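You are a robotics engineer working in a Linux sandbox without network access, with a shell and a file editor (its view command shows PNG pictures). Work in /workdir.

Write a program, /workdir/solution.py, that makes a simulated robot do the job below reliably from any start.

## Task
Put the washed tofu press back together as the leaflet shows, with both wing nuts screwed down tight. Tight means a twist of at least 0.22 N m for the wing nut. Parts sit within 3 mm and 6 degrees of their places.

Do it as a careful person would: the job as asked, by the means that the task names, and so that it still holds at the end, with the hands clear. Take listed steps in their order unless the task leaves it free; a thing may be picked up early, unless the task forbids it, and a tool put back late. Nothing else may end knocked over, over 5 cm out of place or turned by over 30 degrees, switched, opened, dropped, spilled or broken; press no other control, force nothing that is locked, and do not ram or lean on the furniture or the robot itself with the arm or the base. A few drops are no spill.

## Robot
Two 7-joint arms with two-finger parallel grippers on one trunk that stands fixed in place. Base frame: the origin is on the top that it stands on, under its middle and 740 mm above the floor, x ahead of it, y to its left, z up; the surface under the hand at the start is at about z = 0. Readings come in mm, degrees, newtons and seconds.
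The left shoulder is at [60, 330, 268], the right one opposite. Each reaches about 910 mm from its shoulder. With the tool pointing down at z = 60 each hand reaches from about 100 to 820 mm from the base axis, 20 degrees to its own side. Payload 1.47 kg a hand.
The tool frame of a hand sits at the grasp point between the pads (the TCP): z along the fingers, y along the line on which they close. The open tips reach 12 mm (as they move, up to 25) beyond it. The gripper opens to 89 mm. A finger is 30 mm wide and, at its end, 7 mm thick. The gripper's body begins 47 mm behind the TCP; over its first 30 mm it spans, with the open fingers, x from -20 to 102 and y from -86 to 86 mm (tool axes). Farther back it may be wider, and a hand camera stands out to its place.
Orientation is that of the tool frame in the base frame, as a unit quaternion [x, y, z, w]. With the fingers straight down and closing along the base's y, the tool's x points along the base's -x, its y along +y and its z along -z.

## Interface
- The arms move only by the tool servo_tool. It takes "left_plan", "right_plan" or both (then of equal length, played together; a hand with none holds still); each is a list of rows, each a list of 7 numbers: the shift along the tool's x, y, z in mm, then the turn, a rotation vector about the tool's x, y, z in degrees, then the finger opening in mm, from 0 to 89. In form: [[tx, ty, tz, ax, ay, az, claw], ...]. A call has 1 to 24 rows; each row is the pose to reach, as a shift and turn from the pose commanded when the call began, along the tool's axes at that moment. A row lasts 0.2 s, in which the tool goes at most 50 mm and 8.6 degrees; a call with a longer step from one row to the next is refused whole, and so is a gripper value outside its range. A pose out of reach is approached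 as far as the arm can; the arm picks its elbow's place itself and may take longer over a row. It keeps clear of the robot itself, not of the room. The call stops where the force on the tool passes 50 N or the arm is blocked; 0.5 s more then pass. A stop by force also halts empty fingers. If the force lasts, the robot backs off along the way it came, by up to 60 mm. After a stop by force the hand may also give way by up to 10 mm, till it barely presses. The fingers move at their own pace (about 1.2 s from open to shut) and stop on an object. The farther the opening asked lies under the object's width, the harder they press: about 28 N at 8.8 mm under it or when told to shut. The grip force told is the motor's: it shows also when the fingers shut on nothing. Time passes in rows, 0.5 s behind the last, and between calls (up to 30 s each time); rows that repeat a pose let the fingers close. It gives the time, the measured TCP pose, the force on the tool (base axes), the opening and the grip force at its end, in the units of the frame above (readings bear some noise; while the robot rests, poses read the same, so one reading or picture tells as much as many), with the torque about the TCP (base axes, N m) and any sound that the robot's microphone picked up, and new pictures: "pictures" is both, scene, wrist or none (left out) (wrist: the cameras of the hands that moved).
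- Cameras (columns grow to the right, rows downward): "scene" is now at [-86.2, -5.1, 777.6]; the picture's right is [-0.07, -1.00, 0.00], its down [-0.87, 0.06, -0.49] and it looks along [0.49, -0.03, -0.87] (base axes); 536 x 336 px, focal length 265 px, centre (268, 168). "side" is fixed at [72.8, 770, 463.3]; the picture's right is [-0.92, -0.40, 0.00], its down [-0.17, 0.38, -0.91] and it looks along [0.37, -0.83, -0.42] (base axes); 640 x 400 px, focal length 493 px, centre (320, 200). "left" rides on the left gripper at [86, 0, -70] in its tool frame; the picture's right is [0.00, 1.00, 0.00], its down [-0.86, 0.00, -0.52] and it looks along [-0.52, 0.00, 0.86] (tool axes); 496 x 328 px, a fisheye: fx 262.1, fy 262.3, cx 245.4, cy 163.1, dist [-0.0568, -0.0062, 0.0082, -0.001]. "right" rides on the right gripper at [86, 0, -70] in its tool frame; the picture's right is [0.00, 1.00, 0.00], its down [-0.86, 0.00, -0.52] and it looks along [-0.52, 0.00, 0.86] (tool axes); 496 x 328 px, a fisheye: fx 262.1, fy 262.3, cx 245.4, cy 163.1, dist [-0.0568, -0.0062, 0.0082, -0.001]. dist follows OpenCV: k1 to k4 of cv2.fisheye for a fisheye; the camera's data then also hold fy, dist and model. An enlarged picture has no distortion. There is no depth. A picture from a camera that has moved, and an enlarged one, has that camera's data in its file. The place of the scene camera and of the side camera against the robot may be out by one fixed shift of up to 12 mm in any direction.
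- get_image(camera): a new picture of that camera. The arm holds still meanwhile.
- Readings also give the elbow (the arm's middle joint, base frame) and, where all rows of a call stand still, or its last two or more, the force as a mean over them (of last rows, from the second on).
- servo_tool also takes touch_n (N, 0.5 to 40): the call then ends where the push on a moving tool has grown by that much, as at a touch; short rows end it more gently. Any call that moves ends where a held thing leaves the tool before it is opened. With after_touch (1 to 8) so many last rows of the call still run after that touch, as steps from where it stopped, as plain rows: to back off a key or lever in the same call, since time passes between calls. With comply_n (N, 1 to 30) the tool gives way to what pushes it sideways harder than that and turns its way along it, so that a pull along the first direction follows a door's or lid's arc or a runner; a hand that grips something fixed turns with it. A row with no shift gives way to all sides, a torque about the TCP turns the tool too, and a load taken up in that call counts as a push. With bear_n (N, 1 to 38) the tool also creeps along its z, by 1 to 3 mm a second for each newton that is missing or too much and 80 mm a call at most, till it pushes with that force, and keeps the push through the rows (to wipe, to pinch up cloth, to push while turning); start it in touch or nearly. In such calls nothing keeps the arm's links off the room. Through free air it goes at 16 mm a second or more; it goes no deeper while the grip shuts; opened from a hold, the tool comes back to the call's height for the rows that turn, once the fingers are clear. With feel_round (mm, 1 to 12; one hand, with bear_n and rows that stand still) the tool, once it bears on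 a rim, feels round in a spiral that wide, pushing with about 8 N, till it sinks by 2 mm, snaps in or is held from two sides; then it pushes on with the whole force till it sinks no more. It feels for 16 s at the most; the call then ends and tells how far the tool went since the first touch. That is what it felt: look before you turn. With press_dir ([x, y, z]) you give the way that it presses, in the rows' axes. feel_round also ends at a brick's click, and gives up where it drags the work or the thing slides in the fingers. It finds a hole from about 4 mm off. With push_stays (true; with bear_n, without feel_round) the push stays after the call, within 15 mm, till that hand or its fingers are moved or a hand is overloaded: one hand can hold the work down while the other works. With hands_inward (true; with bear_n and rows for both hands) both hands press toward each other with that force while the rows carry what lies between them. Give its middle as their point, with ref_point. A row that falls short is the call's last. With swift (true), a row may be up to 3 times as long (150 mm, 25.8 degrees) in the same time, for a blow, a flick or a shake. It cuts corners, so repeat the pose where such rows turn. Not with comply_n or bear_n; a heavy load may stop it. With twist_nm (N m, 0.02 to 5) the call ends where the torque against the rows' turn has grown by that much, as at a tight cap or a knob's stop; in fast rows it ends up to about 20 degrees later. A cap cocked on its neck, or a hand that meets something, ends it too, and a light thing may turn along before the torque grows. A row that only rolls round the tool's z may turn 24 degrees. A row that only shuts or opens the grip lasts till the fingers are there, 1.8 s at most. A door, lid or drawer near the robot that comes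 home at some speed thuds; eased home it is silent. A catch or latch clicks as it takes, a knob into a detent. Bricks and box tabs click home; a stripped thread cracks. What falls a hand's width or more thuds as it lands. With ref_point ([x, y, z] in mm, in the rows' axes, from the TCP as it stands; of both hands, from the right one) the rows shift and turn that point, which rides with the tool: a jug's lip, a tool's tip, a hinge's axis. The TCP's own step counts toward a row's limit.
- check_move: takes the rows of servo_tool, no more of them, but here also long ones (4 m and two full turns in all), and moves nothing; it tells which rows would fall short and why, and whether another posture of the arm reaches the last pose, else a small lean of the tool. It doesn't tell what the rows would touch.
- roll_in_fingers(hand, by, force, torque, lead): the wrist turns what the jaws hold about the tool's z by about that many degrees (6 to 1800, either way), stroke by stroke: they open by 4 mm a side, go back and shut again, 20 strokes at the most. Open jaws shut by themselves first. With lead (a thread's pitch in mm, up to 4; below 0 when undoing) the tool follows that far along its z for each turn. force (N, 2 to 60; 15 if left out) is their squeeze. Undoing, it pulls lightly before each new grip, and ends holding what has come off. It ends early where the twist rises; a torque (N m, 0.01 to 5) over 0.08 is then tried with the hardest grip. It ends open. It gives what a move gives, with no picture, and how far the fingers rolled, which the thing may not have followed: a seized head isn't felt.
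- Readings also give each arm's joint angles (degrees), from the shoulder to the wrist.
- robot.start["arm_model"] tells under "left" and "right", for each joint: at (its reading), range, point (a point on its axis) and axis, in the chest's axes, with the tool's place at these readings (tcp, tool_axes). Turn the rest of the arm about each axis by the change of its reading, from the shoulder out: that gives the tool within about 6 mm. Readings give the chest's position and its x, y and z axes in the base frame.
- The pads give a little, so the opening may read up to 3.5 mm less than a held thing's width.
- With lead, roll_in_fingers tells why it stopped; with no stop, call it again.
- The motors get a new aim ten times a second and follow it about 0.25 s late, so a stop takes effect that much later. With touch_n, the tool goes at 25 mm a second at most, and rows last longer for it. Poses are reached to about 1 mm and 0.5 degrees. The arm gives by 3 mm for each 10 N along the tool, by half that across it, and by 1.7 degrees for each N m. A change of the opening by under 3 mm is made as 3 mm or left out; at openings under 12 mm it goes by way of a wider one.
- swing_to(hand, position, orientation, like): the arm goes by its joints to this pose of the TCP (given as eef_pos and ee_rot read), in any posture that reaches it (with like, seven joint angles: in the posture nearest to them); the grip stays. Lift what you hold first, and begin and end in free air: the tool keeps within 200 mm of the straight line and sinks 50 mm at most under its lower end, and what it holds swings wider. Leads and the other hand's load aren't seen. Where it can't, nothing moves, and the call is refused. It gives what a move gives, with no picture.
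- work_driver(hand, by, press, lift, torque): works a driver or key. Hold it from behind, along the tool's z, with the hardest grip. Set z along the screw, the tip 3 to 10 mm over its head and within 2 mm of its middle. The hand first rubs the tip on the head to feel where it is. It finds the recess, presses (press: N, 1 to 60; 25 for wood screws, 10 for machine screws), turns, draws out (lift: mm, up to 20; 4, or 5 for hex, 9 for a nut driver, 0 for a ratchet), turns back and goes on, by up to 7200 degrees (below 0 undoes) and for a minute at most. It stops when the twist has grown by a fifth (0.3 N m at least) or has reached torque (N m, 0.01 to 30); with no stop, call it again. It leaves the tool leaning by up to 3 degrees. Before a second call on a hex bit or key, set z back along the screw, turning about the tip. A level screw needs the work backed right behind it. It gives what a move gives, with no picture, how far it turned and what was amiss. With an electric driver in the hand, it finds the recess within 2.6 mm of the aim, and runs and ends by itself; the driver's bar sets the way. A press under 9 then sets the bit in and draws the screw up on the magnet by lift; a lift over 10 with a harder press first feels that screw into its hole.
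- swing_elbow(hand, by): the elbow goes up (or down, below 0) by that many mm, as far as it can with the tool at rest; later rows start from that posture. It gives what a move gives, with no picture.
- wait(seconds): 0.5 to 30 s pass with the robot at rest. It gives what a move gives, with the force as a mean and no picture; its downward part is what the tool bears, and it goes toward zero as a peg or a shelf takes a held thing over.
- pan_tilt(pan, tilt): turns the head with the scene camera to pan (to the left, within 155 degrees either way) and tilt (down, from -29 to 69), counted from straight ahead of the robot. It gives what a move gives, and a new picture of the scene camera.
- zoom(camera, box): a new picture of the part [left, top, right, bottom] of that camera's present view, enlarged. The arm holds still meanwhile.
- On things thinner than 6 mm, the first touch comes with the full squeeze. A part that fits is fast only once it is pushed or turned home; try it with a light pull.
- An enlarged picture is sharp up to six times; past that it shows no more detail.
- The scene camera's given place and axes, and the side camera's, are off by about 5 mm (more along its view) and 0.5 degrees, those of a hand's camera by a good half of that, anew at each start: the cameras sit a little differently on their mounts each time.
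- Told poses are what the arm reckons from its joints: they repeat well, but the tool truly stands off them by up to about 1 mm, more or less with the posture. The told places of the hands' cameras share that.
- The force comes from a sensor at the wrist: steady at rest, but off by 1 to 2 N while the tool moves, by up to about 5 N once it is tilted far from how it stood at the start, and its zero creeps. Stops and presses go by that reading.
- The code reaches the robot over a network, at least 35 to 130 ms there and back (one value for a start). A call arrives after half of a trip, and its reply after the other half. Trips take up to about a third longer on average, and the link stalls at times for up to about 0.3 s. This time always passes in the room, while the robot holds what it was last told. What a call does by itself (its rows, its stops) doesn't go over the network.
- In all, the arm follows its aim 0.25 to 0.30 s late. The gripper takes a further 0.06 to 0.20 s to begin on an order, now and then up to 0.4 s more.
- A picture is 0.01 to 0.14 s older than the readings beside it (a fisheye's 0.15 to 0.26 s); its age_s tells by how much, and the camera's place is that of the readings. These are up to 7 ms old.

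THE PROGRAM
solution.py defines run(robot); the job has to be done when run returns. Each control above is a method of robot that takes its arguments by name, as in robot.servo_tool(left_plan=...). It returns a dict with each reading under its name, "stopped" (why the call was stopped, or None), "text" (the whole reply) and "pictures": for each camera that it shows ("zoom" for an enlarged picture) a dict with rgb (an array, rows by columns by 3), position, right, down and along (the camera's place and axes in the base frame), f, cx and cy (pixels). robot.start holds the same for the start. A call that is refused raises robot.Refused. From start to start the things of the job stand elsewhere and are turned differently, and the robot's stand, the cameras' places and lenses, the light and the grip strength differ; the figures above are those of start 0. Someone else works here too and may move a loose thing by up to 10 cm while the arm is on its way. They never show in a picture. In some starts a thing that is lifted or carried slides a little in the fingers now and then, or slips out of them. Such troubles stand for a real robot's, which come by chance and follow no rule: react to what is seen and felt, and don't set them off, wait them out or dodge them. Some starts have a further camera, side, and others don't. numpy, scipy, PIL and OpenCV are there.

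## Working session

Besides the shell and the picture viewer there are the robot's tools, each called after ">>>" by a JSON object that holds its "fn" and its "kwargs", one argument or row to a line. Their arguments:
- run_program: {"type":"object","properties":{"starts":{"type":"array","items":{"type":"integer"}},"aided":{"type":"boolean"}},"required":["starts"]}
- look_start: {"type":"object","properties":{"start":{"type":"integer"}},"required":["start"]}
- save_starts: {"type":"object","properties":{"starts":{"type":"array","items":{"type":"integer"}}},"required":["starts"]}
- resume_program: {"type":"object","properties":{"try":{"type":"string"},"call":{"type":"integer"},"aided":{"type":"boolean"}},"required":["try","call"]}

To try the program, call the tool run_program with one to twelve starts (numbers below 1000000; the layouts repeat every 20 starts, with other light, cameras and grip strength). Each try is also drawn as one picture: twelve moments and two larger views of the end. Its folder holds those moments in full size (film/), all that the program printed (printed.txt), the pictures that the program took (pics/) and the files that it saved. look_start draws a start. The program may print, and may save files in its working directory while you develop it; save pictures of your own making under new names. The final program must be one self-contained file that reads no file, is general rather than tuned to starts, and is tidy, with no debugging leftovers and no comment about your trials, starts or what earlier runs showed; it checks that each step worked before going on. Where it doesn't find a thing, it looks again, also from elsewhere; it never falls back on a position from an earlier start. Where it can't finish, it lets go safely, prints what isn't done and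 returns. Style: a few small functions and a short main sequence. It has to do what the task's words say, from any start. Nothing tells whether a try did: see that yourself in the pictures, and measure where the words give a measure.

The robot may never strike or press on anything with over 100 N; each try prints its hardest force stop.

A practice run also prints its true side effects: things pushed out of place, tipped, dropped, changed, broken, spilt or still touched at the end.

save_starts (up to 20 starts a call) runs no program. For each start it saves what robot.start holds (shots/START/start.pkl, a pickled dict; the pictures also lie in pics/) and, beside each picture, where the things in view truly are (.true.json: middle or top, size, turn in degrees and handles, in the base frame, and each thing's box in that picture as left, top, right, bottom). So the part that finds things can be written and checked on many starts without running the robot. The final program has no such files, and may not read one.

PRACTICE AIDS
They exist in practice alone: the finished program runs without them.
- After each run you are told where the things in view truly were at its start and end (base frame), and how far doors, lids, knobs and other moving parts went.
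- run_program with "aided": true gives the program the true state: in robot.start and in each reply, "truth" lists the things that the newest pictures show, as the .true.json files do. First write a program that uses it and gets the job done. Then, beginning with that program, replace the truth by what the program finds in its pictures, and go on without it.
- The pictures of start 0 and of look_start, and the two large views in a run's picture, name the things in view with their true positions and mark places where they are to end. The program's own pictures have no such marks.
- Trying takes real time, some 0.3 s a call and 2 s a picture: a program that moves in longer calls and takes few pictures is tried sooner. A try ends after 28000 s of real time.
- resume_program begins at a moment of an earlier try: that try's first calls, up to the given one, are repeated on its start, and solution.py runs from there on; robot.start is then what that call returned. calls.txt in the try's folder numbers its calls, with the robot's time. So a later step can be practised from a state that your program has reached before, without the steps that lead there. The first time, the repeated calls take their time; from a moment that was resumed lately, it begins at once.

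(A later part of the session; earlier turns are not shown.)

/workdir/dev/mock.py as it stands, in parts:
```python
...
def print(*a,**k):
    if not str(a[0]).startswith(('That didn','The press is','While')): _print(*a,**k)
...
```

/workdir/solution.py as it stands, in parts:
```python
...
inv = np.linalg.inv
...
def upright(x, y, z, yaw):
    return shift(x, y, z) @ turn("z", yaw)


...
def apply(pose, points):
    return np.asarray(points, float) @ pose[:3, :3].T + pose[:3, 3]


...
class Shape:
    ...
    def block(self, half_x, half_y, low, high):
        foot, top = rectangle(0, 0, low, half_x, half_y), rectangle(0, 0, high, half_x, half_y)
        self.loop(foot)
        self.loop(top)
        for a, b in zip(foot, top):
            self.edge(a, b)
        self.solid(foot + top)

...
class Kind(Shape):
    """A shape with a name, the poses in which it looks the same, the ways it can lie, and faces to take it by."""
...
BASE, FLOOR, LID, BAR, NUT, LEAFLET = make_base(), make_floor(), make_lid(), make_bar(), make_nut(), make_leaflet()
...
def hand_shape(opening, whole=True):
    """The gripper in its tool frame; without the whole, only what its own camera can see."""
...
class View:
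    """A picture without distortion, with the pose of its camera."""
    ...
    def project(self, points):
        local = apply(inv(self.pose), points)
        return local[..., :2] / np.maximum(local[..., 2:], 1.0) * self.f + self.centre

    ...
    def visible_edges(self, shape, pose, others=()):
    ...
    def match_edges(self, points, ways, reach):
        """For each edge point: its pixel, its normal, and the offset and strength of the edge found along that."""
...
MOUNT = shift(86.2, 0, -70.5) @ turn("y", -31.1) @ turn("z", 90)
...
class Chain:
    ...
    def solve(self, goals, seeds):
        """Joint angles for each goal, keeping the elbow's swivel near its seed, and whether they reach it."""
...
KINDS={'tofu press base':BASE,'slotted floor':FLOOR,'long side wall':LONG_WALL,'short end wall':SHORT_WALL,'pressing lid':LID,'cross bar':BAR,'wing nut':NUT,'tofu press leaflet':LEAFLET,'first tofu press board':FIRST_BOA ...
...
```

>>> {"fn": "run_program", "kwargs": {
  "starts": [2,15,3,5,7,8,10,12]
}}

```text
start 2: the program ran to its end; ended at 848 s after 655 calls; force stops 0; side effects: none; picture: runs/022_start2/film.png
truly, at the start (base frame, mm): tofu press base middle [297.0, -13.0, 68.0], turned 158.0 degrees; slotted floor middle [246.0, 369.0, 19.0], turned -98.0 degrees; long side wall middle [338.0, 267.0, 38.0], turned -87.0 degrees; short end wall middle [220.0, -220.0, 36.0], turned 13.0 degrees; long side wall middle [418.0, 271.0, 38.0], turned -87.0 degrees; short end wall middle [234.0, -284.0, 36.0], turned 13.0 degrees; pressing lid middle [342.0, -368.0, 41.0], turned 113.0 degrees; cross bar middle [413.0, -274.0, 24.0], turned -77.0 degrees; wing nut middle [57.0, 227.0, 9.0], turned -156.0 degrees; wing nut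 middle [226.0, -350.0, 17.0], turned -30.0 degrees; tofu press leaflet middle [585.0, 10.0, 133.0], turned -90.0 degrees; first tofu press board middle [323.0, 266.0, 9.0], turned -87.0 degrees; second tofu press board middle [304.0, -298.0, 9.0], turned -77.0 degrees
truly, at the end (base frame, mm): tofu press base middle [296.0, -13.0, 68.0], turned 159.0 degrees; slotted floor middle [296.0, -13.0, 30.0], turned 158.0 degrees; long side wall middle [309.0, 22.0, 49.0], turned -21.0 degrees; short end wall middle [367.0, -41.0, 52.0], turned 69.0 degrees; long side wall middle [282.0, -47.0, 49.0], turned 158.0 degrees; short end wall middle [225.0, 15.0, 52.0], turned 69.0 degrees; pressing lid middle [296.0, -12.0, 69.0], turned 158.0 degrees; cross bar middle [296.0, -13.0, 110.0], turned -22.0 degrees; wing nut middle [140.0, 265.0, 9.0], turned -153.0 degrees; wing nut middle [229.0, -351.0, 17.0], turned -30.0 degrees
That didn't work: the slotted floor slipped out.
That didn't work: the left hand was held up: out of reach.
That didn't work: the slotted floor slipped out.
That didn't work: the right arm finds no way: it found no way there; nothing moved.
That didn't work: the left arm has no free way.
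That didn't work: the left arm can't get down there.
That didn't work: the left arm can't get down there.
That didn't work: the left arm has no free way.
That didn't work: the left arm can't get down there.
That didn't work: the left arm finds no way: it found no way there; nothing moved.
That didn't work: the left arm finds no way: it found no way there; nothing moved.
That didn't work: the left arm has no free way.
That didn't work: the left arm finds no way: it found no way there; nothing moved.
That didn't work: the right arm finds no way: it found no way there; nothing moved.
That didn't work: the right arm finds no way: it found no way there; nothing moved.
Not done: the right arm finds no way: it found no way there; nothing moved. The wing nuts are not tight. Not in place: wing nut, wing nut.

start 15: the program ran to its end; ended at 2317 s after 1642 calls; force stops 0; side effects: none; picture: runs/022_start15/film.png
truly, at the start (base frame, mm): tofu press base middle [345.0, 108.0, 68.0], turned -161.0 degrees; slotted floor middle [224.0, 529.0, 16.0], turned 172.0 degrees; long side wall middle [372.0, 435.0, 38.0], turned -101.0 degrees; short end wall middle [279.0, -110.0, 36.0], turned -7.0 degrees; long side wall middle [450.0, 419.0, 38.0], turned -101.0 degrees; short end wall middle [271.0, -175.0, 36.0], turned -7.0 degrees; pressing lid middle [365.0, -272.0, 41.0], turned -97.0 degrees; cross bar middle [443.0, -226.0, 24.0], turned -97.0 degrees; wing nut middle [166.0, 322.0, 9.0], turned 28.0 degrees; wing nut middle [252.0, -287.0, 17.0], turned 151.0 degrees; tofu press leaflet middle [604.0, 39.0, 133.0], turned -90.0 degrees; first tofu press board middle [357.0, 438.0, 9.0], turned -101.0 degrees; second tofu press board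 middle [332.0, -212.0, 9.0], turned -97.0 degrees
truly, at the end (base frame, mm): tofu press base middle [340.0, 64.0, 68.0], turned 164.0 degrees; slotted floor middle [340.0, 64.0, 30.0], turned 164.0 degrees; long side wall middle [350.0, 100.0, 49.0], turned 164.0 degrees; short end wall middle [267.0, 84.0, 52.0], turned 75.0 degrees; long side wall middle [331.0, 28.0, 49.0], turned 165.0 degrees; short end wall middle [414.0, 44.0, 52.0], turned 75.0 degrees; pressing lid middle [341.0, 65.0, 69.0], turned -16.0 degrees; cross bar middle [339.0, 64.0, 110.0], turned -15.0 degrees; wing nut middle [440.0, 36.0, 129.0], turned -84.0 degrees; wing nut middle [240.0, 92.0, 129.0], turned -73.0 degrees
That didn't work: the wing nut slipped out.
That didn't work: the right arm finds no way: it found no way there; nothing moved.
That didn't work: the base has been moved.
That didn't work: a wing nut is not on its stud.
That didn't work: the wing nut lies where it can be neither taken nor pushed.
That didn't work: the wing nut lies where it can be neither taken nor pushed.
That didn't work: the wing nut lies where it can be neither taken nor pushed.
That didn't work: the wing nut lies where it can be neither taken nor pushed.
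That didn't work: the wing nut lies where it can be neither taken nor pushed.
That didn't work: the wing nut lies where it can be neither taken nor pushed.
That didn't work: the wing nut lies where it can be neither taken nor pushed.
That didn't work: the wing nut lies where it can be neither taken nor pushed.
That didn't work: the wing nut lies where it can be neither taken nor pushed.
Not done: the wing nut lies where it can be neither taken nor pushed. The wing nuts are not tight. Not in place: wing nut.

start 3: the program ran to its end; ended at 1257 s after 980 calls; force stops 0; side effects: none; picture: runs/022_start3/film.png
truly, at the start (base frame, mm): tofu press base middle [300.0, 59.0, 68.0], turned -79.0 degrees; slotted floor middle [263.0, 462.0, 22.0], turned -112.0 degrees; long side wall middle [378.0, 391.0, 38.0], turned -90.0 degrees; short end wall middle [239.0, -184.0, 36.0], turned 10.0 degrees; long side wall middle [458.0, 392.0, 38.0], turned -90.0 degrees; short end wall middle [251.0, -248.0, 36.0], turned 10.0 degrees; pressing lid middle [370.0, -313.0, 41.0], turned -80.0 degrees; cross bar middle [430.0, -246.0, 24.0], turned -80.0 degrees; wing nut middle [254.0, 324.0, 17.0], turned -38.0 degrees; wing nut middle [262.0, -322.0, 17.0], turned 121.0 degrees; tofu press leaflet middle [631.0, 51.0, 133.0], turned -90.0 degrees; first tofu press board middle [363.0, 391.0, 9.0], turned -90.0 degrees; second tofu press board middle [320.0, -266.0, 9.0], turned -80.0 degrees
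truly, at the end (base frame, mm): tofu press base middle [300.0, 58.0, 68.0], turned -82.0 degrees; slotted floor middle [300.0, 58.0, 30.0], turned 98.0 degrees; long side wall middle [337.0, 64.0, 49.0], turned -82.0 degrees; short end wall middle [310.0, -16.0, 52.0], turned 8.0 degrees; long side wall middle [264.0, 54.0, 49.0], turned 98.0 degrees; short end wall middle [290.0, 134.0, 52.0], turned 8.0 degrees; pressing lid middle [301.0, 59.0, 69.0], turned -82.0 degrees; cross bar middle [301.0, 59.0, 110.0], turned -83.0 degrees; wing nut middle [286.0, 161.0, 130.0], turned 52.0 degrees; wing nut middle [314.0, -45.0, 129.0], turned 179.0 degrees
That didn't work: the cross bar slipped out.
The press is together and both wing nuts are tight.

start 5: the program ran to its end; ended at 717 s after 540 calls; force stops 0; side effects: none; picture: runs/022_start5/film.png
truly, at the start (base frame, mm): tofu press base middle [269.0, 76.0, 68.0], turned 173.0 degrees; slotted floor middle [269.0, 491.0, 16.0], turned -91.0 degrees; long side wall middle [385.0, 360.0, 38.0], turned -87.0 degrees; short end wall middle [240.0, -192.0, 36.0], turned 13.0 degrees; long side wall middle [465.0, 365.0, 38.0], turned -87.0 degrees; short end wall middle [254.0, -256.0, 36.0], turned 13.0 degrees; pressing lid middle [378.0, -352.0, 41.0], turned 90.0 degrees; cross bar middle [434.0, -245.0, 24.0], turned -77.0 degrees; wing nut middle [79.0, 231.0, 9.0], turned -3.0 degrees; wing nut middle [248.0, -336.0, 17.0], turned -172.0 degrees; tofu press leaflet middle [634.0, 30.0, 133.0], turned -90.0 degrees; first tofu press board middle [370.0, 359.0, 9.0], turned -87.0 degrees; second tofu press board middle [325.0, -270.0, 9.0], turned -77.0 degrees
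truly, at the end (base frame, mm): tofu press base middle [268.0, 77.0, 68.0], turned 172.0 degrees; slotted floor middle [269.0, 77.0, 30.0], turned 173.0 degrees; long side wall middle [274.0, 113.0, 49.0], turned 172.0 degrees; short end wall middle [344.0, 66.0, 52.0], turned 82.0 degrees; long side wall middle [264.0, 40.0, 49.0], turned 172.0 degrees; short end wall middle [193.0, 87.0, 52.0], turned -98.0 degrees; pressing lid middle [270.0, 76.0, 69.0], turned 172.0 degrees; cross bar middle [268.0, 76.0, 110.0], turned -7.0 degrees; wing nut middle [79.0, 231.0, 9.0], turned -3.0 degrees; wing nut middle [245.0, -337.0, 17.0], turned -171.0 degrees
That didn't work: the lid doesn't sit in its place.
That didn't work: the left arm has no free way.
That didn't work: the left arm finds no way: it found no way there; nothing moved.
That didn't work: the left arm has no free way.
That didn't work: the left arm has no free way.
That didn't work: the left arm has no free way.
That didn't work: the left arm has no free way.
That didn't work: the left arm has no free way.
That didn't work: the left arm has no free way.
That didn't work: the left arm has no free way.
That didn't work: the left arm has no free way.
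That didn't work: the left arm has no free way.
That didn't work: the left arm has no free way.
Not done: the left arm has no free way. The wing nuts are not tight. Not in place: wing nut, wing nut.
While withdrawing: the left arm has no free way.

start 7: the program ran to its end; ended at 1345 s after 958 calls; force stops 0; side effects: none; picture: runs/022_start7/film.png
truly, at the start (base frame, mm): tofu press base middle [359.0, -56.0, 68.0], turned -1.0 degrees; slotted floor middle [271.0, 262.0, 21.0], turned -93.0 degrees; long side wall middle [339.0, 220.0, 38.0], turned -99.0 degrees; short end wall middle [275.0, -239.0, 36.0], turned 4.0 degrees; long side wall middle [418.0, 208.0, 38.0], turned -99.0 degrees; short end wall middle [279.0, -303.0, 36.0], turned 4.0 degrees; pressing lid middle [390.0, -381.0, 41.0], turned -86.0 degrees; cross bar middle [458.0, -321.0, 24.0], turned -86.0 degrees; wing nut middle [91.0, 145.0, 9.0], turned 155.0 degrees; wing nut middle [255.0, -431.0, 17.0], turned -91.0 degrees; first tofu press board middle [324.0, 223.0, 9.0], turned -99.0 degrees; tofu press leaflet middle [620.0, -40.0, 133.0], turned -90.0 degrees; second tofu press board middle [346.0, -329.0, 9.0], turned -86.0 degrees
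truly, at the end (base frame, mm): tofu press base middle [351.0, -49.0, 68.0], turned -12.0 degrees; slotted floor middle [351.0, -50.0, 30.0], turned -13.0 degrees; long side wall middle [343.0, -86.0, 49.0], turned 168.0 degrees; short end wall middle [425.0, -66.0, 52.0], turned 78.0 degrees; long side wall middle [359.0, -13.0, 49.0], turned 168.0 degrees; short end wall middle [277.0, -33.0, 52.0], turned 78.0 degrees; pressing lid middle [351.0, -49.0, 69.0], turned -12.0 degrees; cross bar middle [351.0, -49.0, 110.0], turned -13.0 degrees; wing nut middle [452.0, -72.0, 129.0], turned 173.0 degrees; wing nut middle [249.0, -27.0, 129.0], turned 95.0 degrees
That didn't work: the right arm has no free way.
The press is together and both wing nuts are tight.

start 8: the program ran to its end; ended at 1220 s after 962 calls; force stops 0; side effects: none; picture: runs/022_start8/film.png
truly, at the start (base frame, mm): tofu press base middle [270.0, 38.0, 68.0], turned 165.0 degrees; slotted floor middle [285.0, 273.0, 23.0], turned -116.0 degrees; long side wall middle [371.0, 326.0, 38.0], turned -85.0 degrees; short end wall middle [289.0, -154.0, 36.0], turned 2.0 degrees; long side wall middle [451.0, 332.0, 38.0], turned -85.0 degrees; short end wall middle [292.0, -219.0, 36.0], turned 2.0 degrees; pressing lid middle [406.0, -230.0, 41.0], turned 93.0 degrees; cross bar middle [477.0, -234.0, 24.0], turned 91.0 degrees; wing nut middle [209.0, 431.0, 17.0], turned -86.0 degrees; wing nut middle [302.0, -265.0, 17.0], turned -33.0 degrees; tofu press leaflet middle [626.0, 60.0, 133.0], turned -90.0 degrees; first tofu press board middle [356.0, 324.0, 9.0], turned -85.0 degrees; second tofu press board middle [358.0, -246.0, 9.0], turned -88.0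 degrees
truly, at the end (base frame, mm): tofu press base middle [267.0, 39.0, 68.0], turned 160.0 degrees; slotted floor middle [267.0, 40.0, 30.0], turned 160.0 degrees; long side wall middle [280.0, 74.0, 49.0], turned -20.0 degrees; short end wall middle [339.0, 13.0, 52.0], turned 70.0 degrees; long side wall middle [255.0, 4.0, 49.0], turned 160.0 degrees; short end wall middle [196.0, 66.0, 52.0], turned -110.0 degrees; pressing lid middle [268.0, 38.0, 69.0], turned 159.0 degrees; cross bar middle [267.0, 40.0, 110.0], turned 159.0 degrees; wing nut middle [169.0, 75.0, 129.0], turned 128.0 degrees; wing nut middle [364.0, 3.0, 129.0], turned 104.0 degrees
That didn't work: the lid doesn't sit in its place.
The press is together and both wing nuts are tight.

start 10: the program ran to its end; ended at 1341 s after 945 calls; force stops 0; side effects: none; picture: runs/022_start10/film.png
truly, at the start (base frame, mm): tofu press base middle [308.0, 66.0, 68.0], turned -119.0 degrees; slotted floor middle [207.0, 443.0, 22.0], turned 27.0 degrees; long side wall middle [324.0, 364.0, 38.0], turned -88.0 degrees; short end wall middle [244.0, -167.0, 36.0], turned -12.0 degrees; long side wall middle [404.0, 367.0, 38.0], turned -88.0 degrees; short end wall middle [230.0, -230.0, 36.0], turned -12.0 degrees; pressing lid middle [314.0, -336.0, 41.0], turned -102.0 degrees; cross bar middle [397.0, -297.0, 24.0], turned -102.0 degrees; wing nut middle [254.0, 290.0, 17.0], turned -45.0 degrees; wing nut middle [199.0, -274.0, 17.0], turned -159.0 degrees; tofu press leaflet middle [576.0, 80.0, 133.0], turned -92.0 degrees; first tofu press board middle [309.0, 364.0, 9.0], turned -88.0 degrees; second tofu press board middle [287.0, -273.0, 9.0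], turned -102.0 degrees
truly, at the end (base frame, mm): tofu press base middle [306.0, 66.0, 68.0], turned -122.0 degrees; slotted floor middle [306.0, 66.0, 30.0], turned -123.0 degrees; long side wall middle [337.0, 45.0, 49.0], turned 58.0 degrees; short end wall middle [265.0, 1.0, 52.0], turned -32.0 degrees; long side wall middle [275.0, 85.0, 49.0], turned -122.0 degrees; short end wall middle [347.0, 130.0, 52.0], turned -32.0 degrees; pressing lid middle [307.0, 65.0, 69.0], turned -123.0 degrees; cross bar middle [306.0, 66.0, 110.0], turned 58.0 degrees; wing nut middle [250.0, -22.0, 129.0], turned 121.0 degrees; wing nut middle [362.0, 153.0, 129.0], turned 58.0 degrees
The press is together and both wing nuts are tight.

start 12: the program ran to its end; ended at 1553 s after 705 calls; force stops 0; side effects: none; picture: runs/022_start12/film.png
truly, at the start (base frame, mm): tofu press base middle [388.0, -44.0, 68.0], turned -87.0 degrees; slotted floor middle [272.0, 392.0, 16.0], turned -107.0 degrees; long side wall middle [383.0, 254.0, 38.0], turned -91.0 degrees; short end wall middle [276.0, -257.0, 36.0], turned 1.0 degrees; long side wall middle [463.0, 253.0, 38.0], turned -91.0 degrees; short end wall middle [278.0, -322.0, 36.0], turned 1.0 degrees; pressing lid middle [385.0, -404.0, 41.0], turned -89.0 degrees; cross bar middle [455.0, -347.0, 24.0], turned -89.0 degrees; wing nut middle [163.0, 175.0, 9.0], turned 179.0 degrees; wing nut middle [246.0, -473.0, 17.0], turned -43.0 degrees; first tofu press board middle [368.0, 254.0, 9.0], turned -91.0 degrees; tofu press leaflet middle [635.0, -40.0, 133.0], turned -90.0 degrees; second tofu press board middle [343.0, -350.0, 9.0], turned -89.0 degrees
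truly, at the end (base frame, mm): tofu press base middle [388.0, -41.0, 68.0], turned -87.0 degrees; slotted floor middle [387.0, -41.0, 30.0], turned -87.0 degrees; long side wall middle [351.0, -42.0, 49.0], turned -87.0 degrees; short end wall middle [391.0, -116.0, 52.0], turned 3.0 degrees; long side wall middle [425.0, -39.0, 49.0], turned -87.0 degrees; short end wall middle [384.0, 35.0, 52.0], turned 3.0 degrees; pressing lid middle [388.0, -41.0, 69.0], turned -87.0 degrees; cross bar middle [455.0, -347.0, 24.0], turned -89.0 degrees; wing nut middle [163.0, 175.0, 9.0], turned 179.0 degrees; wing nut middle [244.0, -470.0, 17.0], turned -43.0 degrees
That didn't work: the lid doesn't sit in its place.
That didn't work: the lid is nowhere to be seen.
That didn't work: the lid lies where it can be neither taken nor pushed.
That didn't work: the lid lies where it can be neither taken nor pushed.
That didn't work: the lid lies where it can be neither taken nor pushed.
That didn't work: the lid lies where it can be neither taken nor pushed.
That didn't work: the lid lies where it can be neither taken nor pushed.
That didn't work: the lid lies where it can be neither taken nor pushed.
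That didn't work: the lid lies where it can be neither taken nor pushed.
That didn't work: the lid lies where it can be neither taken nor pushed.
That didn't work: the lid lies where it can be neither taken nor pushed.
That didn't work: the lid lies where it can be neither taken nor pushed.
Not done: the lid lies where it can be neither taken nor pushed. The wing nuts are not tight. Not in place: lid, cross bar, wing nut, wing nut.
```

```bash
cd /workdir; cat tmp/mock_all.txt | tail -30; cat dev/sumlog.sh dev/lg.sh; W=170 H=40 bash dev/sumlog.sh 022_start2
```

```text
     TROUBLE the left arm has no free way
     nudge wing nut 20.95 left [79 231 9.00] [97 -46] 36.00 [155 23 -11.67 151 171 -41 -144]
     refused the left arm has no free way
     nudge wing nut 9.89 right [169 188 9.00] [141 -7.38] 36.00 [68 36 0.88 104 40 59 -45]
6 cpu 75 calls 378 slr:l16 lol:l4 lol:l3 shl:l7 shl:l8 lid:r4 crr:r3 wit:l22 wit:l4 wit:l4 wit:r18 wit:r5 wit:r5
     nudge wing nut 10.67 left [174 276 9.00] [-5.13 -84] 36.00 [7.64 -7.75 0.01 165 2.85 59 1.87]
7 cpu 77 calls 394 slr:r9 lol:l3 lol:r3 shl:r7 shl:r8 lid:r4 crr:r3 wit:r9 wit:r4 wit:l4 wit:r17 wit:r19 wit:r6 wit:r4 wit:r4
     refused out of reach
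8 cpu 61 calls 370 slr:r6 lol:l4 lol:l3 shl:l7 shl:l8 lid:r3 crr:r3 wit:l8 wit:r4 wit:r4 wit:l17 wit:l3 wit:l5
9 cpu 64 calls 360 slr:l14 lol:l4 lol:l4 shl:l7 shl:r8 lid:r4 crr:r3 wit:l7 wit:r4 wit:r4 wit:l15 wit:l3 wit:r3
10 cpu 74 calls 371 slr:l13 lol:r5 lol:l3 shl:l8 shl:l8 lid:r5 crr:r4 wit:l18 wit:l6 wit:l3 wit:r20 wit:r4 wit:r4
11 cpu 83 calls 383 slr:l11 lol:l4 lol:l3 shl:l7 shl:l7 lid:r4 crr:r3 wit:l17 wit:l6 wit:l3 wit:r16 wit:r4 wit:r4
     nudge wing nut 12.06 left [201 331 9.00] [-45 168] 36.00 [-2.03 -4.19 0.03 160 8.82 60 6.08]
12 cpu 84 calls 389 slr:l12 lol:l4 lol:l3 shl:l8 shl:r8 lid:r4 crr:r3 wit:r16 wit:r7 wit:l3 wit:l3 wit:r16 wit:r4 wit:r4
13 cpu 97 calls 373 slr:r6 lol:l3 lol:l3 shl:l8 shl:r8 lid:r4 crr:r3 wit:l20 wit:l3 wit:l3 wit:r16 wit:r20 wit:r3 wit:r4
     refused out of reach
14 cpu 78 calls 367 slr:l9 lol:l4 lol:l3 shl:l7 shl:l7 lid:r3 crr:r3 wit:l15 wit:l3 wit:l3 wit:r17 wit:r4 wit:r4
Not done: the wing nut can't be got hold of. The wing nuts are not tight. Not in place: wing nut, wing nut.
15 cpu 601 calls 2435 slr:l9 lol:l4 lol:l3 shl:l7 shl:l8 lid:l4 crr:r3 wit:r13 wit:r11 wit:r11 wit:r11 wit:r11 wit:r11 wit:r11 wit:r11 wit:r11 wit:r11 wit:r11 wit:r11 wit:r11 wit:r11 wit:r11 wit:r11 wit:r11 wit:r11 wit:r11 wit:r11 wit:r11 wit:r11 wit:r11 wit:r11 wit:r11 wit:r11 wit:r11 wit:r11 wit:r11 wit:r11 wit:r11 wit:r11 wit:r11 wit:r11 wit:r11 wit:r11 wit:r11 wit:r11 wit:r11 wit:r11 wit:r11 wit:r11 wit:r11 wit:r11 wit:r11 wit:r11 wit:r11 wit:r11 wit:r11 wit:r11 wit:r11 wit:r11 wit:r11 wit:r11 wit:r11 wit:r11 wit:r11 wit:r11 wit:r11 wit:r11 wit:r11 wit:r11 wit:r11 wit:r11 wit:r11 wit:r11 wit:r11 wit:r11 wit:r11 wit:r11 wit:r11 wit:r11 wit:r11 wit:r11 wit:r11 wit:r11 wit:r11 wit:r11 wit:r11 wit:r11 wit:r11 wit:r11 wit:r11 wit:r11 wit:r11 wit:r11 wit:r11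 wit:r11 wit:r11 wit:r11 wit:r11 wit:r11 wit:r11 wit:r11 wit:r11 wit:r11 wit:r11 wit:r11 wit:r11 wit:r11 wit:r11 wit:r11 wit:r11 wit:r11 wit:r11 wit:r11 wit:r11 wit:r11 wit:r11 wit:r11 wit:r11 wit:r11 wit:r11 wit:r11 wit:r11 wit:r11 wit:r11 wit:r11 wit:r11
     nudge wing nut 12.05 left [166 322 9.00] [15.24 -158] 36.00 [-7.36 -8.99 -0.00 168 -1.31 57 -0.81]
     TROUBLE the wing nut can't be got hold of
16 cpu 76 calls 390 slr:r6 lol:l4 lol:l3 shl:r8 shl:r8 lid:r4 crr:r3 wit:r15 wit:r4 wit:r4 wit:r8 wit:l3 wit:l4
     nudge wing nut 11.62 right [90 237 9.00] [101 -54] 36.00 [46 39 49 122 -105 39 -69]
     TROUBLE the right arm has no free way
     nudge wing nut 13.30 right [90 237 9.00] [108 -58] 36.00 [33 47 47 118 -107 7.68 -76]
17 cpu 96 calls 371 slr:r8 lol:r4 lol:l3 shl:l8 shl:r8 lid:r4 crr:r3 wit:l15 wit:l3 wit:l3 wit:r17 wit:r23 wit:r4 wit:l5
     refused out of reach
18 cpu 71 calls 378 slr:r7 lol:r4 lol:l3 shl:l7 shl:r8 lid:r4 crr:r3 wit:r7 wit:r3 wit:r4 wit:r16 wit:r4 wit:r4
     nudge wing nut 7.05 right [177 219 9.00] [-26 -64] 36.00 [65 40 -0.03 97 46 55 56]
19 cpu 72 calls 385 slr:l17 lol:l5 lol:l4 shl:l7 shl:l8 lid:r4 crr:r3 wit:l27 wit:l5 wit:l3 wit:l3 wit:r18 wit:r4 wit:r5
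for d in "$@"; do echo "== $d"; grep -E "^(TROUBLE|STOP|HEARD|nudge|felt|refused|steps|calibrated)" /workdir/runs/$d/log.txt | sed 's/ stopped in row/ row/' | cut -c1-${W:-130} | uniq | head -${H:-40}; done
# lg.sh run from to
sed -n "$2,$3p" /workdir/runs/$1/log.txt | grep -v "^STOP.*changed by as much" | sed -E 's/(-?[0-9]+\.[0-9])[0-9]/\1/g; s/-0\.0/0/g; s/ stopped in row/ row/' | cut -c1-${W:-140}
== 022_start2
calibrated left [1.57 -5.04 6.22 -0.09 0.21 -0.18 -7.29 1.13 0.19] 9.48
calibrated right [-2.55 -0.73 5.50 0.33 -0.19 0.39 -0.92 -0.75 -0.27] 20.59
STOP t 136.40 row 1 (left hand): the held thing left the tool; the commanded pose is now the measured one
TROUBLE the slotted floor slipped out
TROUBLE the left hand was held up: out of reach
HEARD t 232.40 heard: thud
STOP t 232.40 stopped (left hand): the held thing left the tool; the commanded pose is now the measured one
TROUBLE the slotted floor slipped out
nudge wing nut 21.81 right [57 226 9.00] [38 -88] 36.00 [34 48 47 118 -95 5.45 -48]
TROUBLE the right arm finds no way: it found no way there; nothing moved
nudge wing nut 24.41 right [57 227 9.00] [99 42] 36.00 [41 37 44 122 25 25 122]
nudge wing nut 14.37 left [140 264 8.80] [8.37 -114] 36.00 [-36 -22 50 172 26 63 -9.14]
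TROUBLE the left arm has no free way
nudge wing nut 14.78 left [140 264 8.80] [8.29 -114] 36.00 [7.53 -15.46 0.02 173 8.05 59 5.29]
TROUBLE the left arm can't get down there
nudge wing nut 14.98 left [140 264 8.79] [8.23 -114] 36.00 [117 -83 -98 155 122 -79 -91]
TROUBLE the left arm can't get down there
nudge wing nut 15.35 left [140 264 8.80] [9.17 -122] 36.00 [7.35 27 31 148 161 -48 -118]
TROUBLE the left arm has no free way
nudge wing nut 15.65 left [140 264 8.80] [8.47 -114] 36.00 [50 -22 -50 172 -11.86 59 21]
TROUBLE the left arm can't get down there
nudge wing nut 16.18 left [140 264 8.80] [9.10 -122] 36.00 [76 -22 -50 172 -24 63 56]
TROUBLE the left arm finds no way: it found no way there; nothing moved
nudge wing nut 16.29 left [140 264 8.80] [8.98 -122] 36.00 [33 -15.58 -0.05 173 -5.39 59 41]
TROUBLE the left arm finds no way: it found no way there; nothing moved
nudge wing nut 17.12 left [140 264 8.80] [9.04 -122] 36.00 [-9.59 -22 50 172 14.35 60 26]
TROUBLE the left arm has no free way
nudge wing nut 18.62 left [140 264 8.80] [9.00 -122] 36.00 [61 27 -30 147 -171 -46 25]
TROUBLE the left arm finds no way: it found no way there; nothing moved
nudge wing nut 20.60 right [140 264 8.80] [16.13 -32] 36.00 [81 34 1.92 111 76 19.03 -15.31]
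TROUBLE the right arm finds no way: it found no way there; nothing moved
nudge wing nut 20.80 right [140 264 8.80] [16.18 -32] 36.00 [57 37 28 114 55 7.36 -3.38]
TROUBLE the right arm finds no way: it found no way there; nothing moved
```

```bash
cd /workdir; for r in 12 5 8; do n=$(grep -n "lid doesn't sit" runs/022_start$r/log.txt | head -1 | cut -d: -f1); echo == $r; W=170 bash dev/lg.sh 022_start$r $((n-16)) $((n+14)); done
```

```text
== 12
plan lid right 4.1 [0 0 56 -127 127 0.0] [-12.6 -6.6 0 156 -0.4 31 -13.8] False
down None [0.5 1.2 0.1]
grip 80.0 [0.2 -0.2 1.2]
#65 hold 0.7 [0.3 0.6 0 0.5 0.5 0.1]
#66 base 0.8 [0 -1.6 0.5 -1.4 0.3 0.1]
error [-0.5 0.6 114 1.8 0.1 0.0]
#67 hold 0.6 [0.1 0.0 -1.5 -1.3 -0.9 -0.3]
#68 base 0.9 [0.0 0.0 0.1 0 0 0.0]
error [-0.1 0.1 47 -1.1 -0.6 -0.2]
lowered -3 None [0.1 -0.1 -1.4 -1.0 -0.5 -0.2]
#69 base 0.9 [0.0 0.1 -0.2 0.0 0.0 0]
#70 sits 0.7 [0.6 -2.2 0.6]
#71 base 0.8 [-0.3 -0.5 0.3 0 0 0.0]
#72 sits 0.8 [4.4 -3.0 0.3]
#73 base 0.8 [0 0.9 -0.4 0.3 0.1 0.1]
#74 sits 0.5 [0.3 -1.9 3.1]
TROUBLE the lid doesn't sit in its place
locate lid 0.5 [459 -273 10.7] 92.3 4.2
#75 pick_out
locate lid 0.6 [397 -19.5 84] -83.1 144.3
#76 trace
locate lid 0.4 [269 -233 19.3] 1.8 9.7
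#77 pick_out
locate lid 0.5 [381 -34 78] 44.3 92.3
#78 trace
locate lid 0.0
#79 pick_out
locate lid 0.5 [431 -111 41] 94.8 15.2
#80 trace
locate lid 0.3 [225 217 42] -90.7 111.3
#81 pick_out
== 5
#78 base 0.7 [0 0 0 0 0 0]
error [-0.1 -0.2 49 -0.8 0 0.2]
lowered -3 row 21  [0.0 -0.7 -0.6 -1.0 0.4 0.3]
#79 base 0.8 [0 0 0.1 -0.1 0 0]
#80 sits 0.6 [0.1 -1.9 1.4]
#81 base 0.9 [-0.3 -0.9 0 -0.3 0 0]
#82 sits 0.6 [0.6 -2.0 1.0]
#83 base 0.8 [-0.1 0.1 -0.7 0.0 0.1 0.0]
#84 sits 0.8 [2.6 1.0 1.0]
press_home lid [1.4 2.0 1.2 1.2]
#85 base 0.8 [0.0 -0.1 0.1 0.0 0 0]
#86 sits 0.6 [1.4 4.9 1.3]
#87 base 0.9 [0.2 -0.1 0.4 -0.1 0.0 0.0]
#88 sits 0.6 [0.6 -2.1 1.0]
#89 base 0.8 [-0.4 0.2 -0.3 0.1 0.0 0.0]
#90 sits 0.8 [2.8 1.1 0.9]
TROUBLE the lid doesn't sit in its place
#91 base 0.8 [0.1 0.1 -0.3 0.0 0.0 0]
#92 sits 0.8 [3.9 2.8 0.8]
#93 base 0.8 [0.4 -0.4 0.5 -0.1 -0.1 0]
#94 sits 0.6 [0.6 -2.2 1.0]
#95 base 0.7 [-0.4 0.1 -0.4 0.0 0.0 0.0]
#96 sits 0.8 [3.1 1.3 0.9]
press_home lid [1.4 2.0 1.2 1.2]
#97 base 0.8 [0 0.0 0.1 0 0 0]
#98 sits 0.6 [2.3 3.9 0.9]
#99 base 0.8 [0.1 -0.2 0.4 0 0 0]
#100 sits 0.6 [0.6 -2.1 1.0]
#101 base 0.8 [-0.1 0.2 -0.6 0.0 0.1 0.0]
#102 sits 0.8 [3.7 1.7 0.8]
plan lid right 2.7 [0 0 56 -127 127 0.0] [62 9.6 0.0 130 0.6 41 -20] False
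== 8
#68 base 0.9 [-0.3 0.1 0.1 0.0 0.0 0]
error [-0.5 0.3 49 0.2 0.1 0.1]
lowered -3 row 21  [0.2 -1.1 0.9 -0.3 0 0.1]
#69 base 0.9 [0.1 -0.1 0.0 0 0 0.0]
#70 sits 0.7 [0.6 -1.9 1.5]
#71 base 0.8 [-0.2 0.3 -0.3 0.1 0.0 0.0]
#72 sits 0.7 [3.4 -2.8 0.8]
#73 base 0.7 [0.1 -0.3 0.0 0 0 0]
#74 sits 0.9 [2.7 0.7 0.7]
press_home lid [1.3 3.0 1.2 1.2]
#75 base 0.9 [0.0 -0.2 0.3 0 0.0 0]
#76 sits 0.8 [2.5 2.4 0.7]
#77 base 0.9 [-0.2 0.7 -0.2 0.1 0.0 0.0]
#78 sits 0.7 [3.4 -2.9 0.8]
#79 base 0.7 [-0.1 -0.4 -0.2 0 0.0 0.0]
#80 sits 0.9 [3.1 1.0 0.7]
TROUBLE the lid doesn't sit in its place
#81 base 0.8 [0.5 -0.1 0.0 0 -0.1 0]
#82 sits 0.8 [3.8 2.1 0.5]
#83 base 0.8 [-0.5 0.5 0.1 0.1 0.1 0.0]
#84 sits 0.7 [3.6 -3.0 0.8]
#85 base 0.7 [0.4 -0.3 -0.1 -0.1 0 0]
#86 sits 0.9 [2.8 0.7 0.7]
press_home lid [1.3 2.9 1.2 1.2]
#87 base 0.9 [0 -0.1 0.1 0 0.0 0]
#88 sits 0.7 [2.3 2.0 0.5]
#89 base 0.9 [-0.3 0.4 0.0 0.1 0.0 0.0]
#90 sits 0.7 [3.2 -2.7 0.8]
#91 base 0.7 [0.0 -0.4 -0.1 0 0.0 0]
#92 sits 0.9 [3.0 0.9 0.7]
plan lid right 2.6 [0 0 56 -127 127 0.0] [60 4.2 0.0 137 0.6 39 -15.0] False
```

```bash
cd /workdir; cat dev/mont.py | head -20; python3 dev/mont.py tmp/m.png 3 1 runs/022_start12/d070.png runs/022_start12/d072.png runs/022_start12/d074.png runs/022_start8/d070.png runs/022_start8/d072.png runs/022_start8/d074.png
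```

```text
import sys, cv2, numpy as np
def mont(files, out, cols=2, scale=1.0):
    ims=[cv2.imread(f) if isinstance(f,str) else f for f in files]
    ims=[cv2.resize(i,None,fx=scale,fy=scale,interpolation=cv2.INTER_CUBIC if scale>1 else cv2.INTER_AREA) for i in ims]
    h=max(i.shape[0] for i in ims); w=max(i.shape[1] for i in ims)
    rows=(len(ims)+cols-1)//cols
    M=np.zeros((rows*h,cols*w,3),np.uint8)
    for k,i in enumerate(ims):
        M[(k//cols)*h:(k//cols)*h+i.shape[0],(k%cols)*w:(k%cols)*w+i.shape[1]]=i
    cv2.imwrite(out,M)
if __name__=='__main__':
    mont(sys.argv[4:],sys.argv[1],int(sys.argv[2]),float(sys.argv[3]))
```

View /workdir/tmp/m.png

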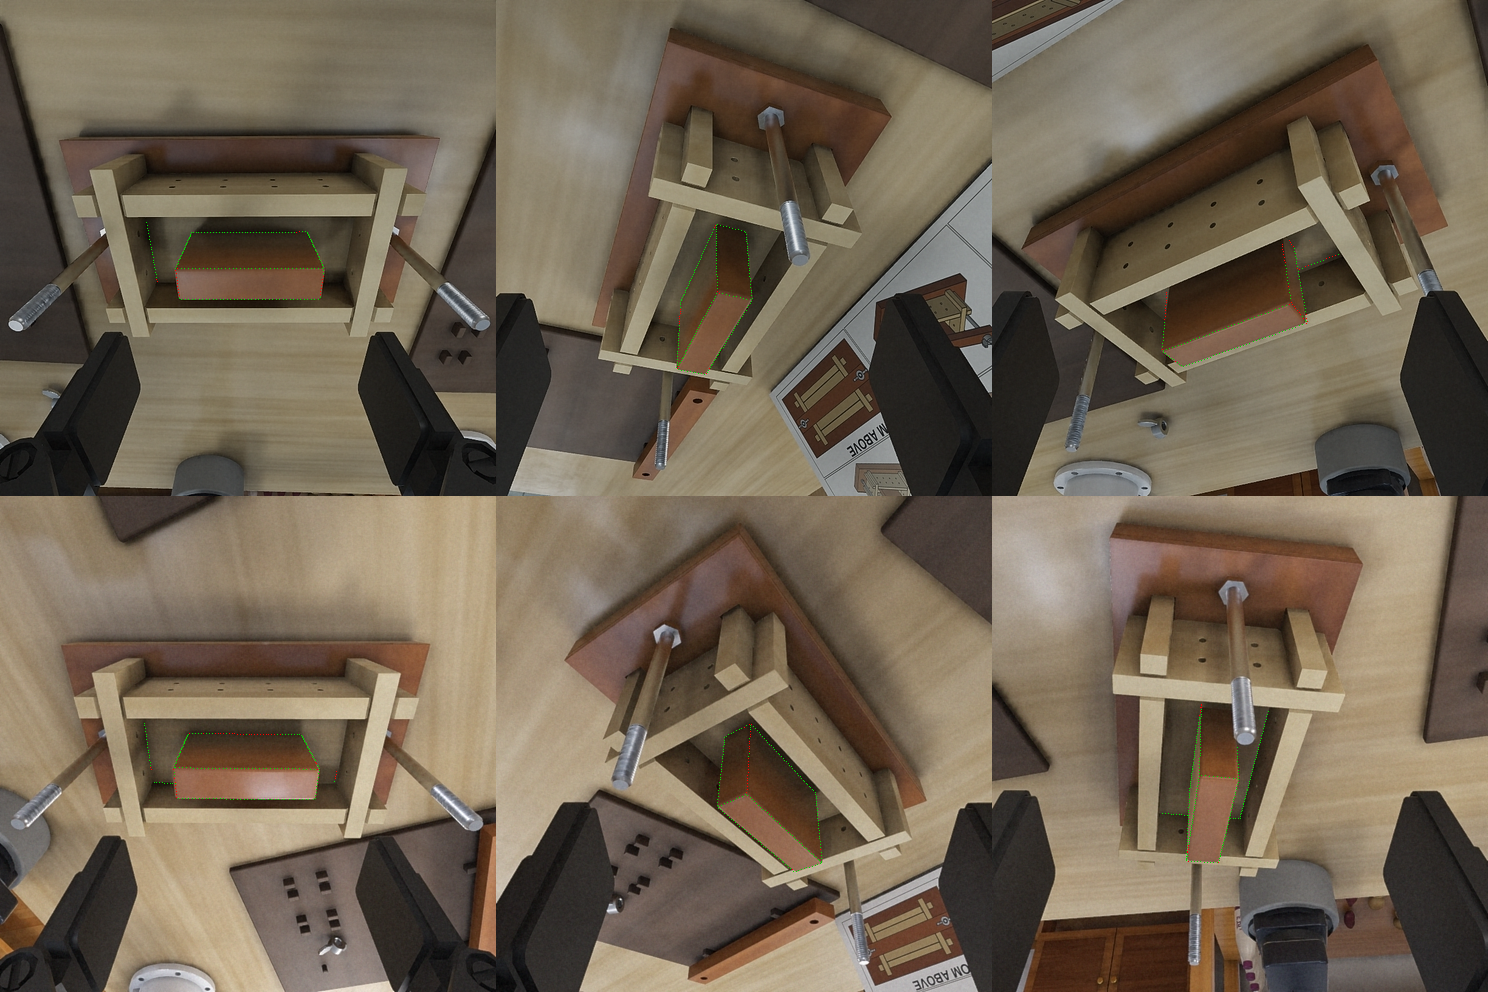

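```bash
cd /workdir/dev; cat > t19.py <<'E'
import pickle,sys,os,re
os.chdir('/workdir/tmp')
exec(open('/workdir/solution.py').read())
KN={k.name:k for k in KINDS.values()}
def load(run,n):
    d=pickle.load(open('/workdir/runs/%s/d%03d.pkl'%(run,n),'rb'))
    P=d['pose']; v=View(dict(position=P[:3,3],right=P[:3,0],down=P[:3,1],along=P[:3,2],f=d['f'],cx=d['centre'][0]+.5,cy=d['centre'][1]+.5,rgb=d['rgb']))
    v.told=d['told']; v.tool=d['told']@inv(MOUNT)
    if d['gap'] is not None: v.blockers=[(hand_shape(round(d['gap']),False),v.tool)]
    return v,[(KN[n],p) for n,p in d['items']],[(KN[n],p) for n,p in d['others']]
if __name__=='__main__':
  for run,ns in (('022_start12',(70,72,74)),('022_start8',(70,72,74)),('022_start5',(80,82,84))):
    views=[]
    for n in ns:
        v,items,others=load(run,n)
        base=[p for k,p in others if k is BASE][0]
        v.pose=inv(base)@v.pose; v.blockers=[(s,inv(base)@p) for s,p in v.blockers]
        oth=[(k,inv(base)@p) for k,p in others]; views.append(v)
    x=np.array([0,0,0,39.5,9.8,66.,12.])
    def mk(x):
        k=Kind('l'); k.spacing=2; 
        k.block(x[3],x[4],x[6],x[5]); return k,upright(x[0],x[1],36,x[2])
    for it in range(6):
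        k,P=mk(x); R=[];O=[];Wt=[]
        for v in views:
            p,w=v.visible_edges(k,P,oth)
            px,nn,off,st=v.match_edges(apply(P,p),w@P[:3,:3].T,5 if it<3 else 2.5)
            u=np.c_[p[:,0]/x[3],p[:,1]/x[4],(p[:,2]-x[6])/(x[5]-x[6])]
            J=[]
            for j in range(7):
                y=x.copy(); y[j]+=.05
                q=np.c_[u[:,0]*y[3],u[:,1]*y[4],y[6]+u[:,2]*(y[5]-y[6])]
                J.append(((v.project(apply(upright(y[0],y[1],36,y[2]),q))-px)*nn).sum(1)/.05)
            R.append(np.array(J).T);O.append(off);Wt.append(np.clip((st-1.5)/6,0,1)/(1+(off/1.5)**2))
        R,O,Wt=map(np.concatenate,(R,O,Wt))
        x+=np.linalg.solve((R.T*Wt)@R+.01*np.eye(7),R.T@(Wt*O))
    print(run,x,np.sqrt((Wt*O**2).sum()/Wt.sum()))
E
OMP_NUM_THREADS=1 python3 t19.py; python3 -c "
import json
for t in json.load(open('/workdir/shots/0/pics/000_scene.true.json'))['things']: print(t['name'],t['size'])"
```

```text
022_start12 [-0.87 -0.62 -0.05 39.29  9.47 65.48 12.04] 0.5779140491455967
022_start8 [-0.48 -1.13 -0.52 38.91  9.8  65.57 12.37] 0.5159158414828954
022_start5 [-0.07 -0.22 -0.54 39.63  9.37 65.28 10.49] 0.7640916840470686
tofu press base [250.0, 130.0, 136.0]
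slotted floor [138.0, 58.0, 12.0]
long side wall [190.0, 12.0, 60.0]
short end wall [112.0, 12.0, 55.0]
long side wall [190.0, 12.0, 60.0]
short end wall [112.0, 12.0, 55.0]
pressing lid [138.0, 60.0, 66.0]
cross bar [244.0, 28.0, 16.0]
wing nut [43.0, 18.0, 22.0]
wing nut [43.0, 18.0, 22.0]
tofu press leaflet [420.0, 193.0, 265.0]
second tofu press board [270.0, 285.0, 18.0]
first tofu press board [270.0, 285.0, 18.0]
```

```bash
cd /workdir; W=150 H=60 bash dev/sumlog.sh 022_start15 | cut -c1-150; n=$(grep -n "base has been moved" runs/022_start15/log.txt | head -1 | cut -d: -f1); W=150 bash dev/lg.sh 022_start15 $((n-25)) $((n+30))
```

```text
== 022_start15
calibrated left [-0.08 2.67 -4.98 -0.30 -0.02 -0.14 -9.43 12.26 -0.03] 11.72
calibrated right [-2.05 0.44 2.62 -0.02 0.06 -0.05 -0.61 0.68 0.11] 12.14
STOP t 502.70 row 4 (right hand): the held thing left the tool; the commanded pose is now the measured one
TROUBLE the wing nut slipped out
nudge wing nut 15.54 right [242 -285 11.05] [59 -111] 36.00 [7.75 26 -31 149 -134 -51 84]
nudge wing nut 4.81 right [248 -301 19.05] [18.40 -15.41] 36.00 [31 -1.53 -0.04 157 -13.20 59 -9.22]
nudge wing nut 4.90 right [254 -308 19.05] [-9.20 -22] 36.00 [-0.63 3.95 0.05 150 14.60 61 10.75]
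nudge wing nut 5.32 left [252 -307 19.05] [21 -12.40] 36.00 [69 38 -0.06 103 64 31 74]
nudge wing nut 12.04 left [166 323 9.00] [15.88 -158] 36.00 [-7.69 -9.05 -0.00 168 -1.38 57 -0.85]
refused the left arm finds no way: it found no way there; nothing moved
nudge wing nut 9.40 right [154 252 7.72] [84 -47] 36.00 [73 39 1.30 102 54 44 -28]
TROUBLE the right arm finds no way: it found no way there; nothing moved
nudge wing nut 9.33 right [153 253 7.68] [83 -11.20] 36.00 [33 44 49 119 -115 21 -91]
refused out of reach
nudge wing nut 6.51 left [205 257 9.05] [1.63 -54] 36.00 [8.65 -1.79 0.02 160 7.19 58 4.61]
STOP t 1292.10 row 8 (left hand): the held thing left the tool; the commanded pose is now the measured one
TROUBLE the base has been moved
steps 0.02 [0.00 0.05 0.09] 211.21
steps 0.01 [0.00 0.00 0.00 0.08 0.15] 40.47
STOP t 1557.50 row 3 (right hand): the held thing left the tool; the commanded pose is now the measured one
steps 0.01 [0.00 -0.01 0.02 0.09 0.18 0.17 0.18 0.18 0.17 0.19 0.00 0.00 0.00 0.00 0.00 0.01] 83.01
steps 0.01 [0.00 0.32] 34.98
STOP t 1617.00 row 3 (right hand): the held thing left the tool; the commanded pose is now the measured one
steps 0.01 [0.00 -0.01 0.00 0.05 0.02 0.09 0.00 0.00 0.00 0.13 0.00 0.06 0.12 0.09 0.01 0.15] 64.80
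STOP t 1634.20 row 3 (right hand): the held thing left the tool; the commanded pose is now the measured one
steps 0.01 [0.00 -0.01 0.00 0.59] 38.26
steps 0.02 [0.00 0.63] 33.90
STOP t 1682.60 row 3 (right hand): the held thing left the tool; the commanded pose is now the measured one
STOP t 1683.80 row 3 (right hand): the held thing left the tool; the commanded pose is now the measured one
STOP t 1685.00 row 3 (right hand): the held thing left the tool; the commanded pose is now the measured one
steps 0.02 [0.00 0.13 0.11 -0.01 0.02 0.00 0.05 0.00 0.04 0.00 -0.01 0.02 -0.01 0.58] 57.43
TROUBLE a wing nut is not on its stud
TROUBLE the wing nut lies where it can be neither taken nor pushed
plan wing nut left 17.3 [0.0 20 9.8 44 -44 82] [-29 3.8 62 156 171 -23 102] True
#130 refind wing nut 0.9 [-25 -6.5 1.6 -31 -17.7 -13.2]
plan wing nut left 27.9 [0.0 16.3 22 69 -69 69] [83 -4.3 -48 162 171 -21 90] True
refused out of reach
nudge wing nut 6.5 left [205 257 9.0] [1.6 -54] 36.0 [8.6 -1.7 0.0 160 7.1 58 4.6]
plan wing nut right 9.6 [0.0 16.1 22 69 -69 69] [72 32 3.7 109 -3.1 39 -149] True
#131 refind wing nut 0.8 [-12.6 -1.9 6.9 3.8 -24 -17.3]
plan wing nut left 18.1 [0 16.4 22 69 -69 69] [109 -3.7 -61 160 171 -22 78] True
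down None [-0.7 0 -0.6]
grip 41.9 [-0.3 0.9 0.9]
swing refused [108 -36 -44 158 150 -54 111] [-72 -5.7 54 128 41 109 -148]
swing refused [108 -36 -44 158 150 -54 111] [17.8 -21 4.9 143 95 28 -18.2]
swing refused [63 -28 -19.1 151 122 -12.8 47] [17.8 -21 4.9 143 95 28 -18.2]
STOP t 1292.1 row 8 (left hand): the held thing left the tool; the commanded pose is now the measured one
plan wing nut right 4.7 [0.0 0.0 27 180 0.0 0.0] [65 46 -1.9 84 1.7 50 93] False
#132 refind wing nut 0.9 [-1.3 29 -0.4 -0.7 -0.2 52]
plan wing nut right 4.8 [0.0 0.0 27 180 0.0 0.0] [64 52 -0.6 73 0.6 55 41] False
#133 refind wing nut 0.8 [-0.2 0.4 -0.2 0.0 0.3 -1.9]
plan wing nut right 4.8 [0.0 0.0 27 180 0.0 0.0] [64 52 -0.7 73 0.6 55 43] False
down None [-0.1 0.3 -1.1]
grip 17.9 [-0.4 0.4 0.2]
#134 hold 0.8 [-0.7 0.2 0 -0.1 0.6 0.7]
#135 base 0.3 [-5.2 -18.2 0.1 -0.1 0.1 -6.1]
locate press 0.8 [347 90 -0.1] 13.0 0.3
#136 pick_out
TROUBLE the base has been moved
SAVED state10 nut t 1346.3
#137 hold 0.9 [0.1 0.0 0.1 0.1 0 0.0]
#138 base 0.9 [-0.7 0.0 0 0.0 -0.1 0]
error [-0.1 -0.3 32 0.1 0.1 0.0]
#139 hold 0.9 [0.0 0 0.0 0 0 0]
#140 base 0.9 [0 -0.2 0.0 0 0 0]
error [0.4 -0.3 17.4 0.1 -0.4 0.0]
#141 hold 0.8 [0.0 0 0.1 0 0.0 0.0]
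#142 base 0.9 [0.0 0 0 0 0.0 0]
error [-0.1 -0.2 17.5 0 0.0 -0.4]
lowered -3 row 9 ( [-0.3 0.3 0 0 0.0 -0.4]
turn 230.0 0.2 None 150.1 105.1 [1.9 0.9 2.1] [0 -0.1  0.0] 17.9
#143 nut 0.8 123.8 [0.1 0.4 -0.9 0.3 0.6 -25]
turn 182.0 0.1 None 151.3 105.2 [-1.2 0.2 0.1] [0 0  0.0] 20.0
#144 nut 0.9 123.7 [-0.2 0.0 0 -0.1 0.3 1.4]
turn 208.5 0.1 None 151.2 104.9 [-0.8 -0.4 -0.6] [-0.1  -0.1   0.0] 20.3
#145 nut 0.9 123.7 [0.8 -0.4 0 0.2 -0.9 2.4]
turn 209.1 0.1 None 151.3 105.2 [-0.3 0.5 0.1] [0 0  0.0] 20.8
#146 nut 0.8 123.0 [0.2 -0.2 -0.7 -0.2 1.0 2.5]
turn 209.6 0.1 None 150.4 104.9 [-2.5 -0.7 0.1] [0 0  0.0] 20.8
#147 nut 0.9 122.3 [0 -0.2 -0.7 0.2 -0.9 2.8]
turn 210.1 0.1 None 149.8 104.7 [-0.1 1.3 0.2] [0 -0.1  0.0] 20.3
#148 nut 0.9 121.4 [-0.1 0 -0.8 -0.1 0.9 2.1]
turn 209.1 0.1 None 149.5 104.6 [-1.2 1.2 -0.5] [-0.1 -0.1  0.0] 20.3
#149 nut 0.9 120.5 [-0.8 0.3 -0.9 0.2 0.0 2.4]
turn 209.6 0.1 None 148.2 105.0 [-0.8 0.1 -0.1] [-0.1 0  0.0] 20.8
#150 nut 0.9 120.2 [-0.3 0.2 -0.2 -0.2 0.0 2.6]
turn 209.8 0.1 None 147.7 105.1 [-0.3 0.9 -0.2] [-0.1 0  0.0] 20.8
#151 nut 0.9 119.4 [-0.3 0.0 -0.7 0.3 0.3 2.9]
turn 210.2 0.1 None 147.1 104.9 [-1.8 2.1 0.1] [0 0  0.0] 21.1
```

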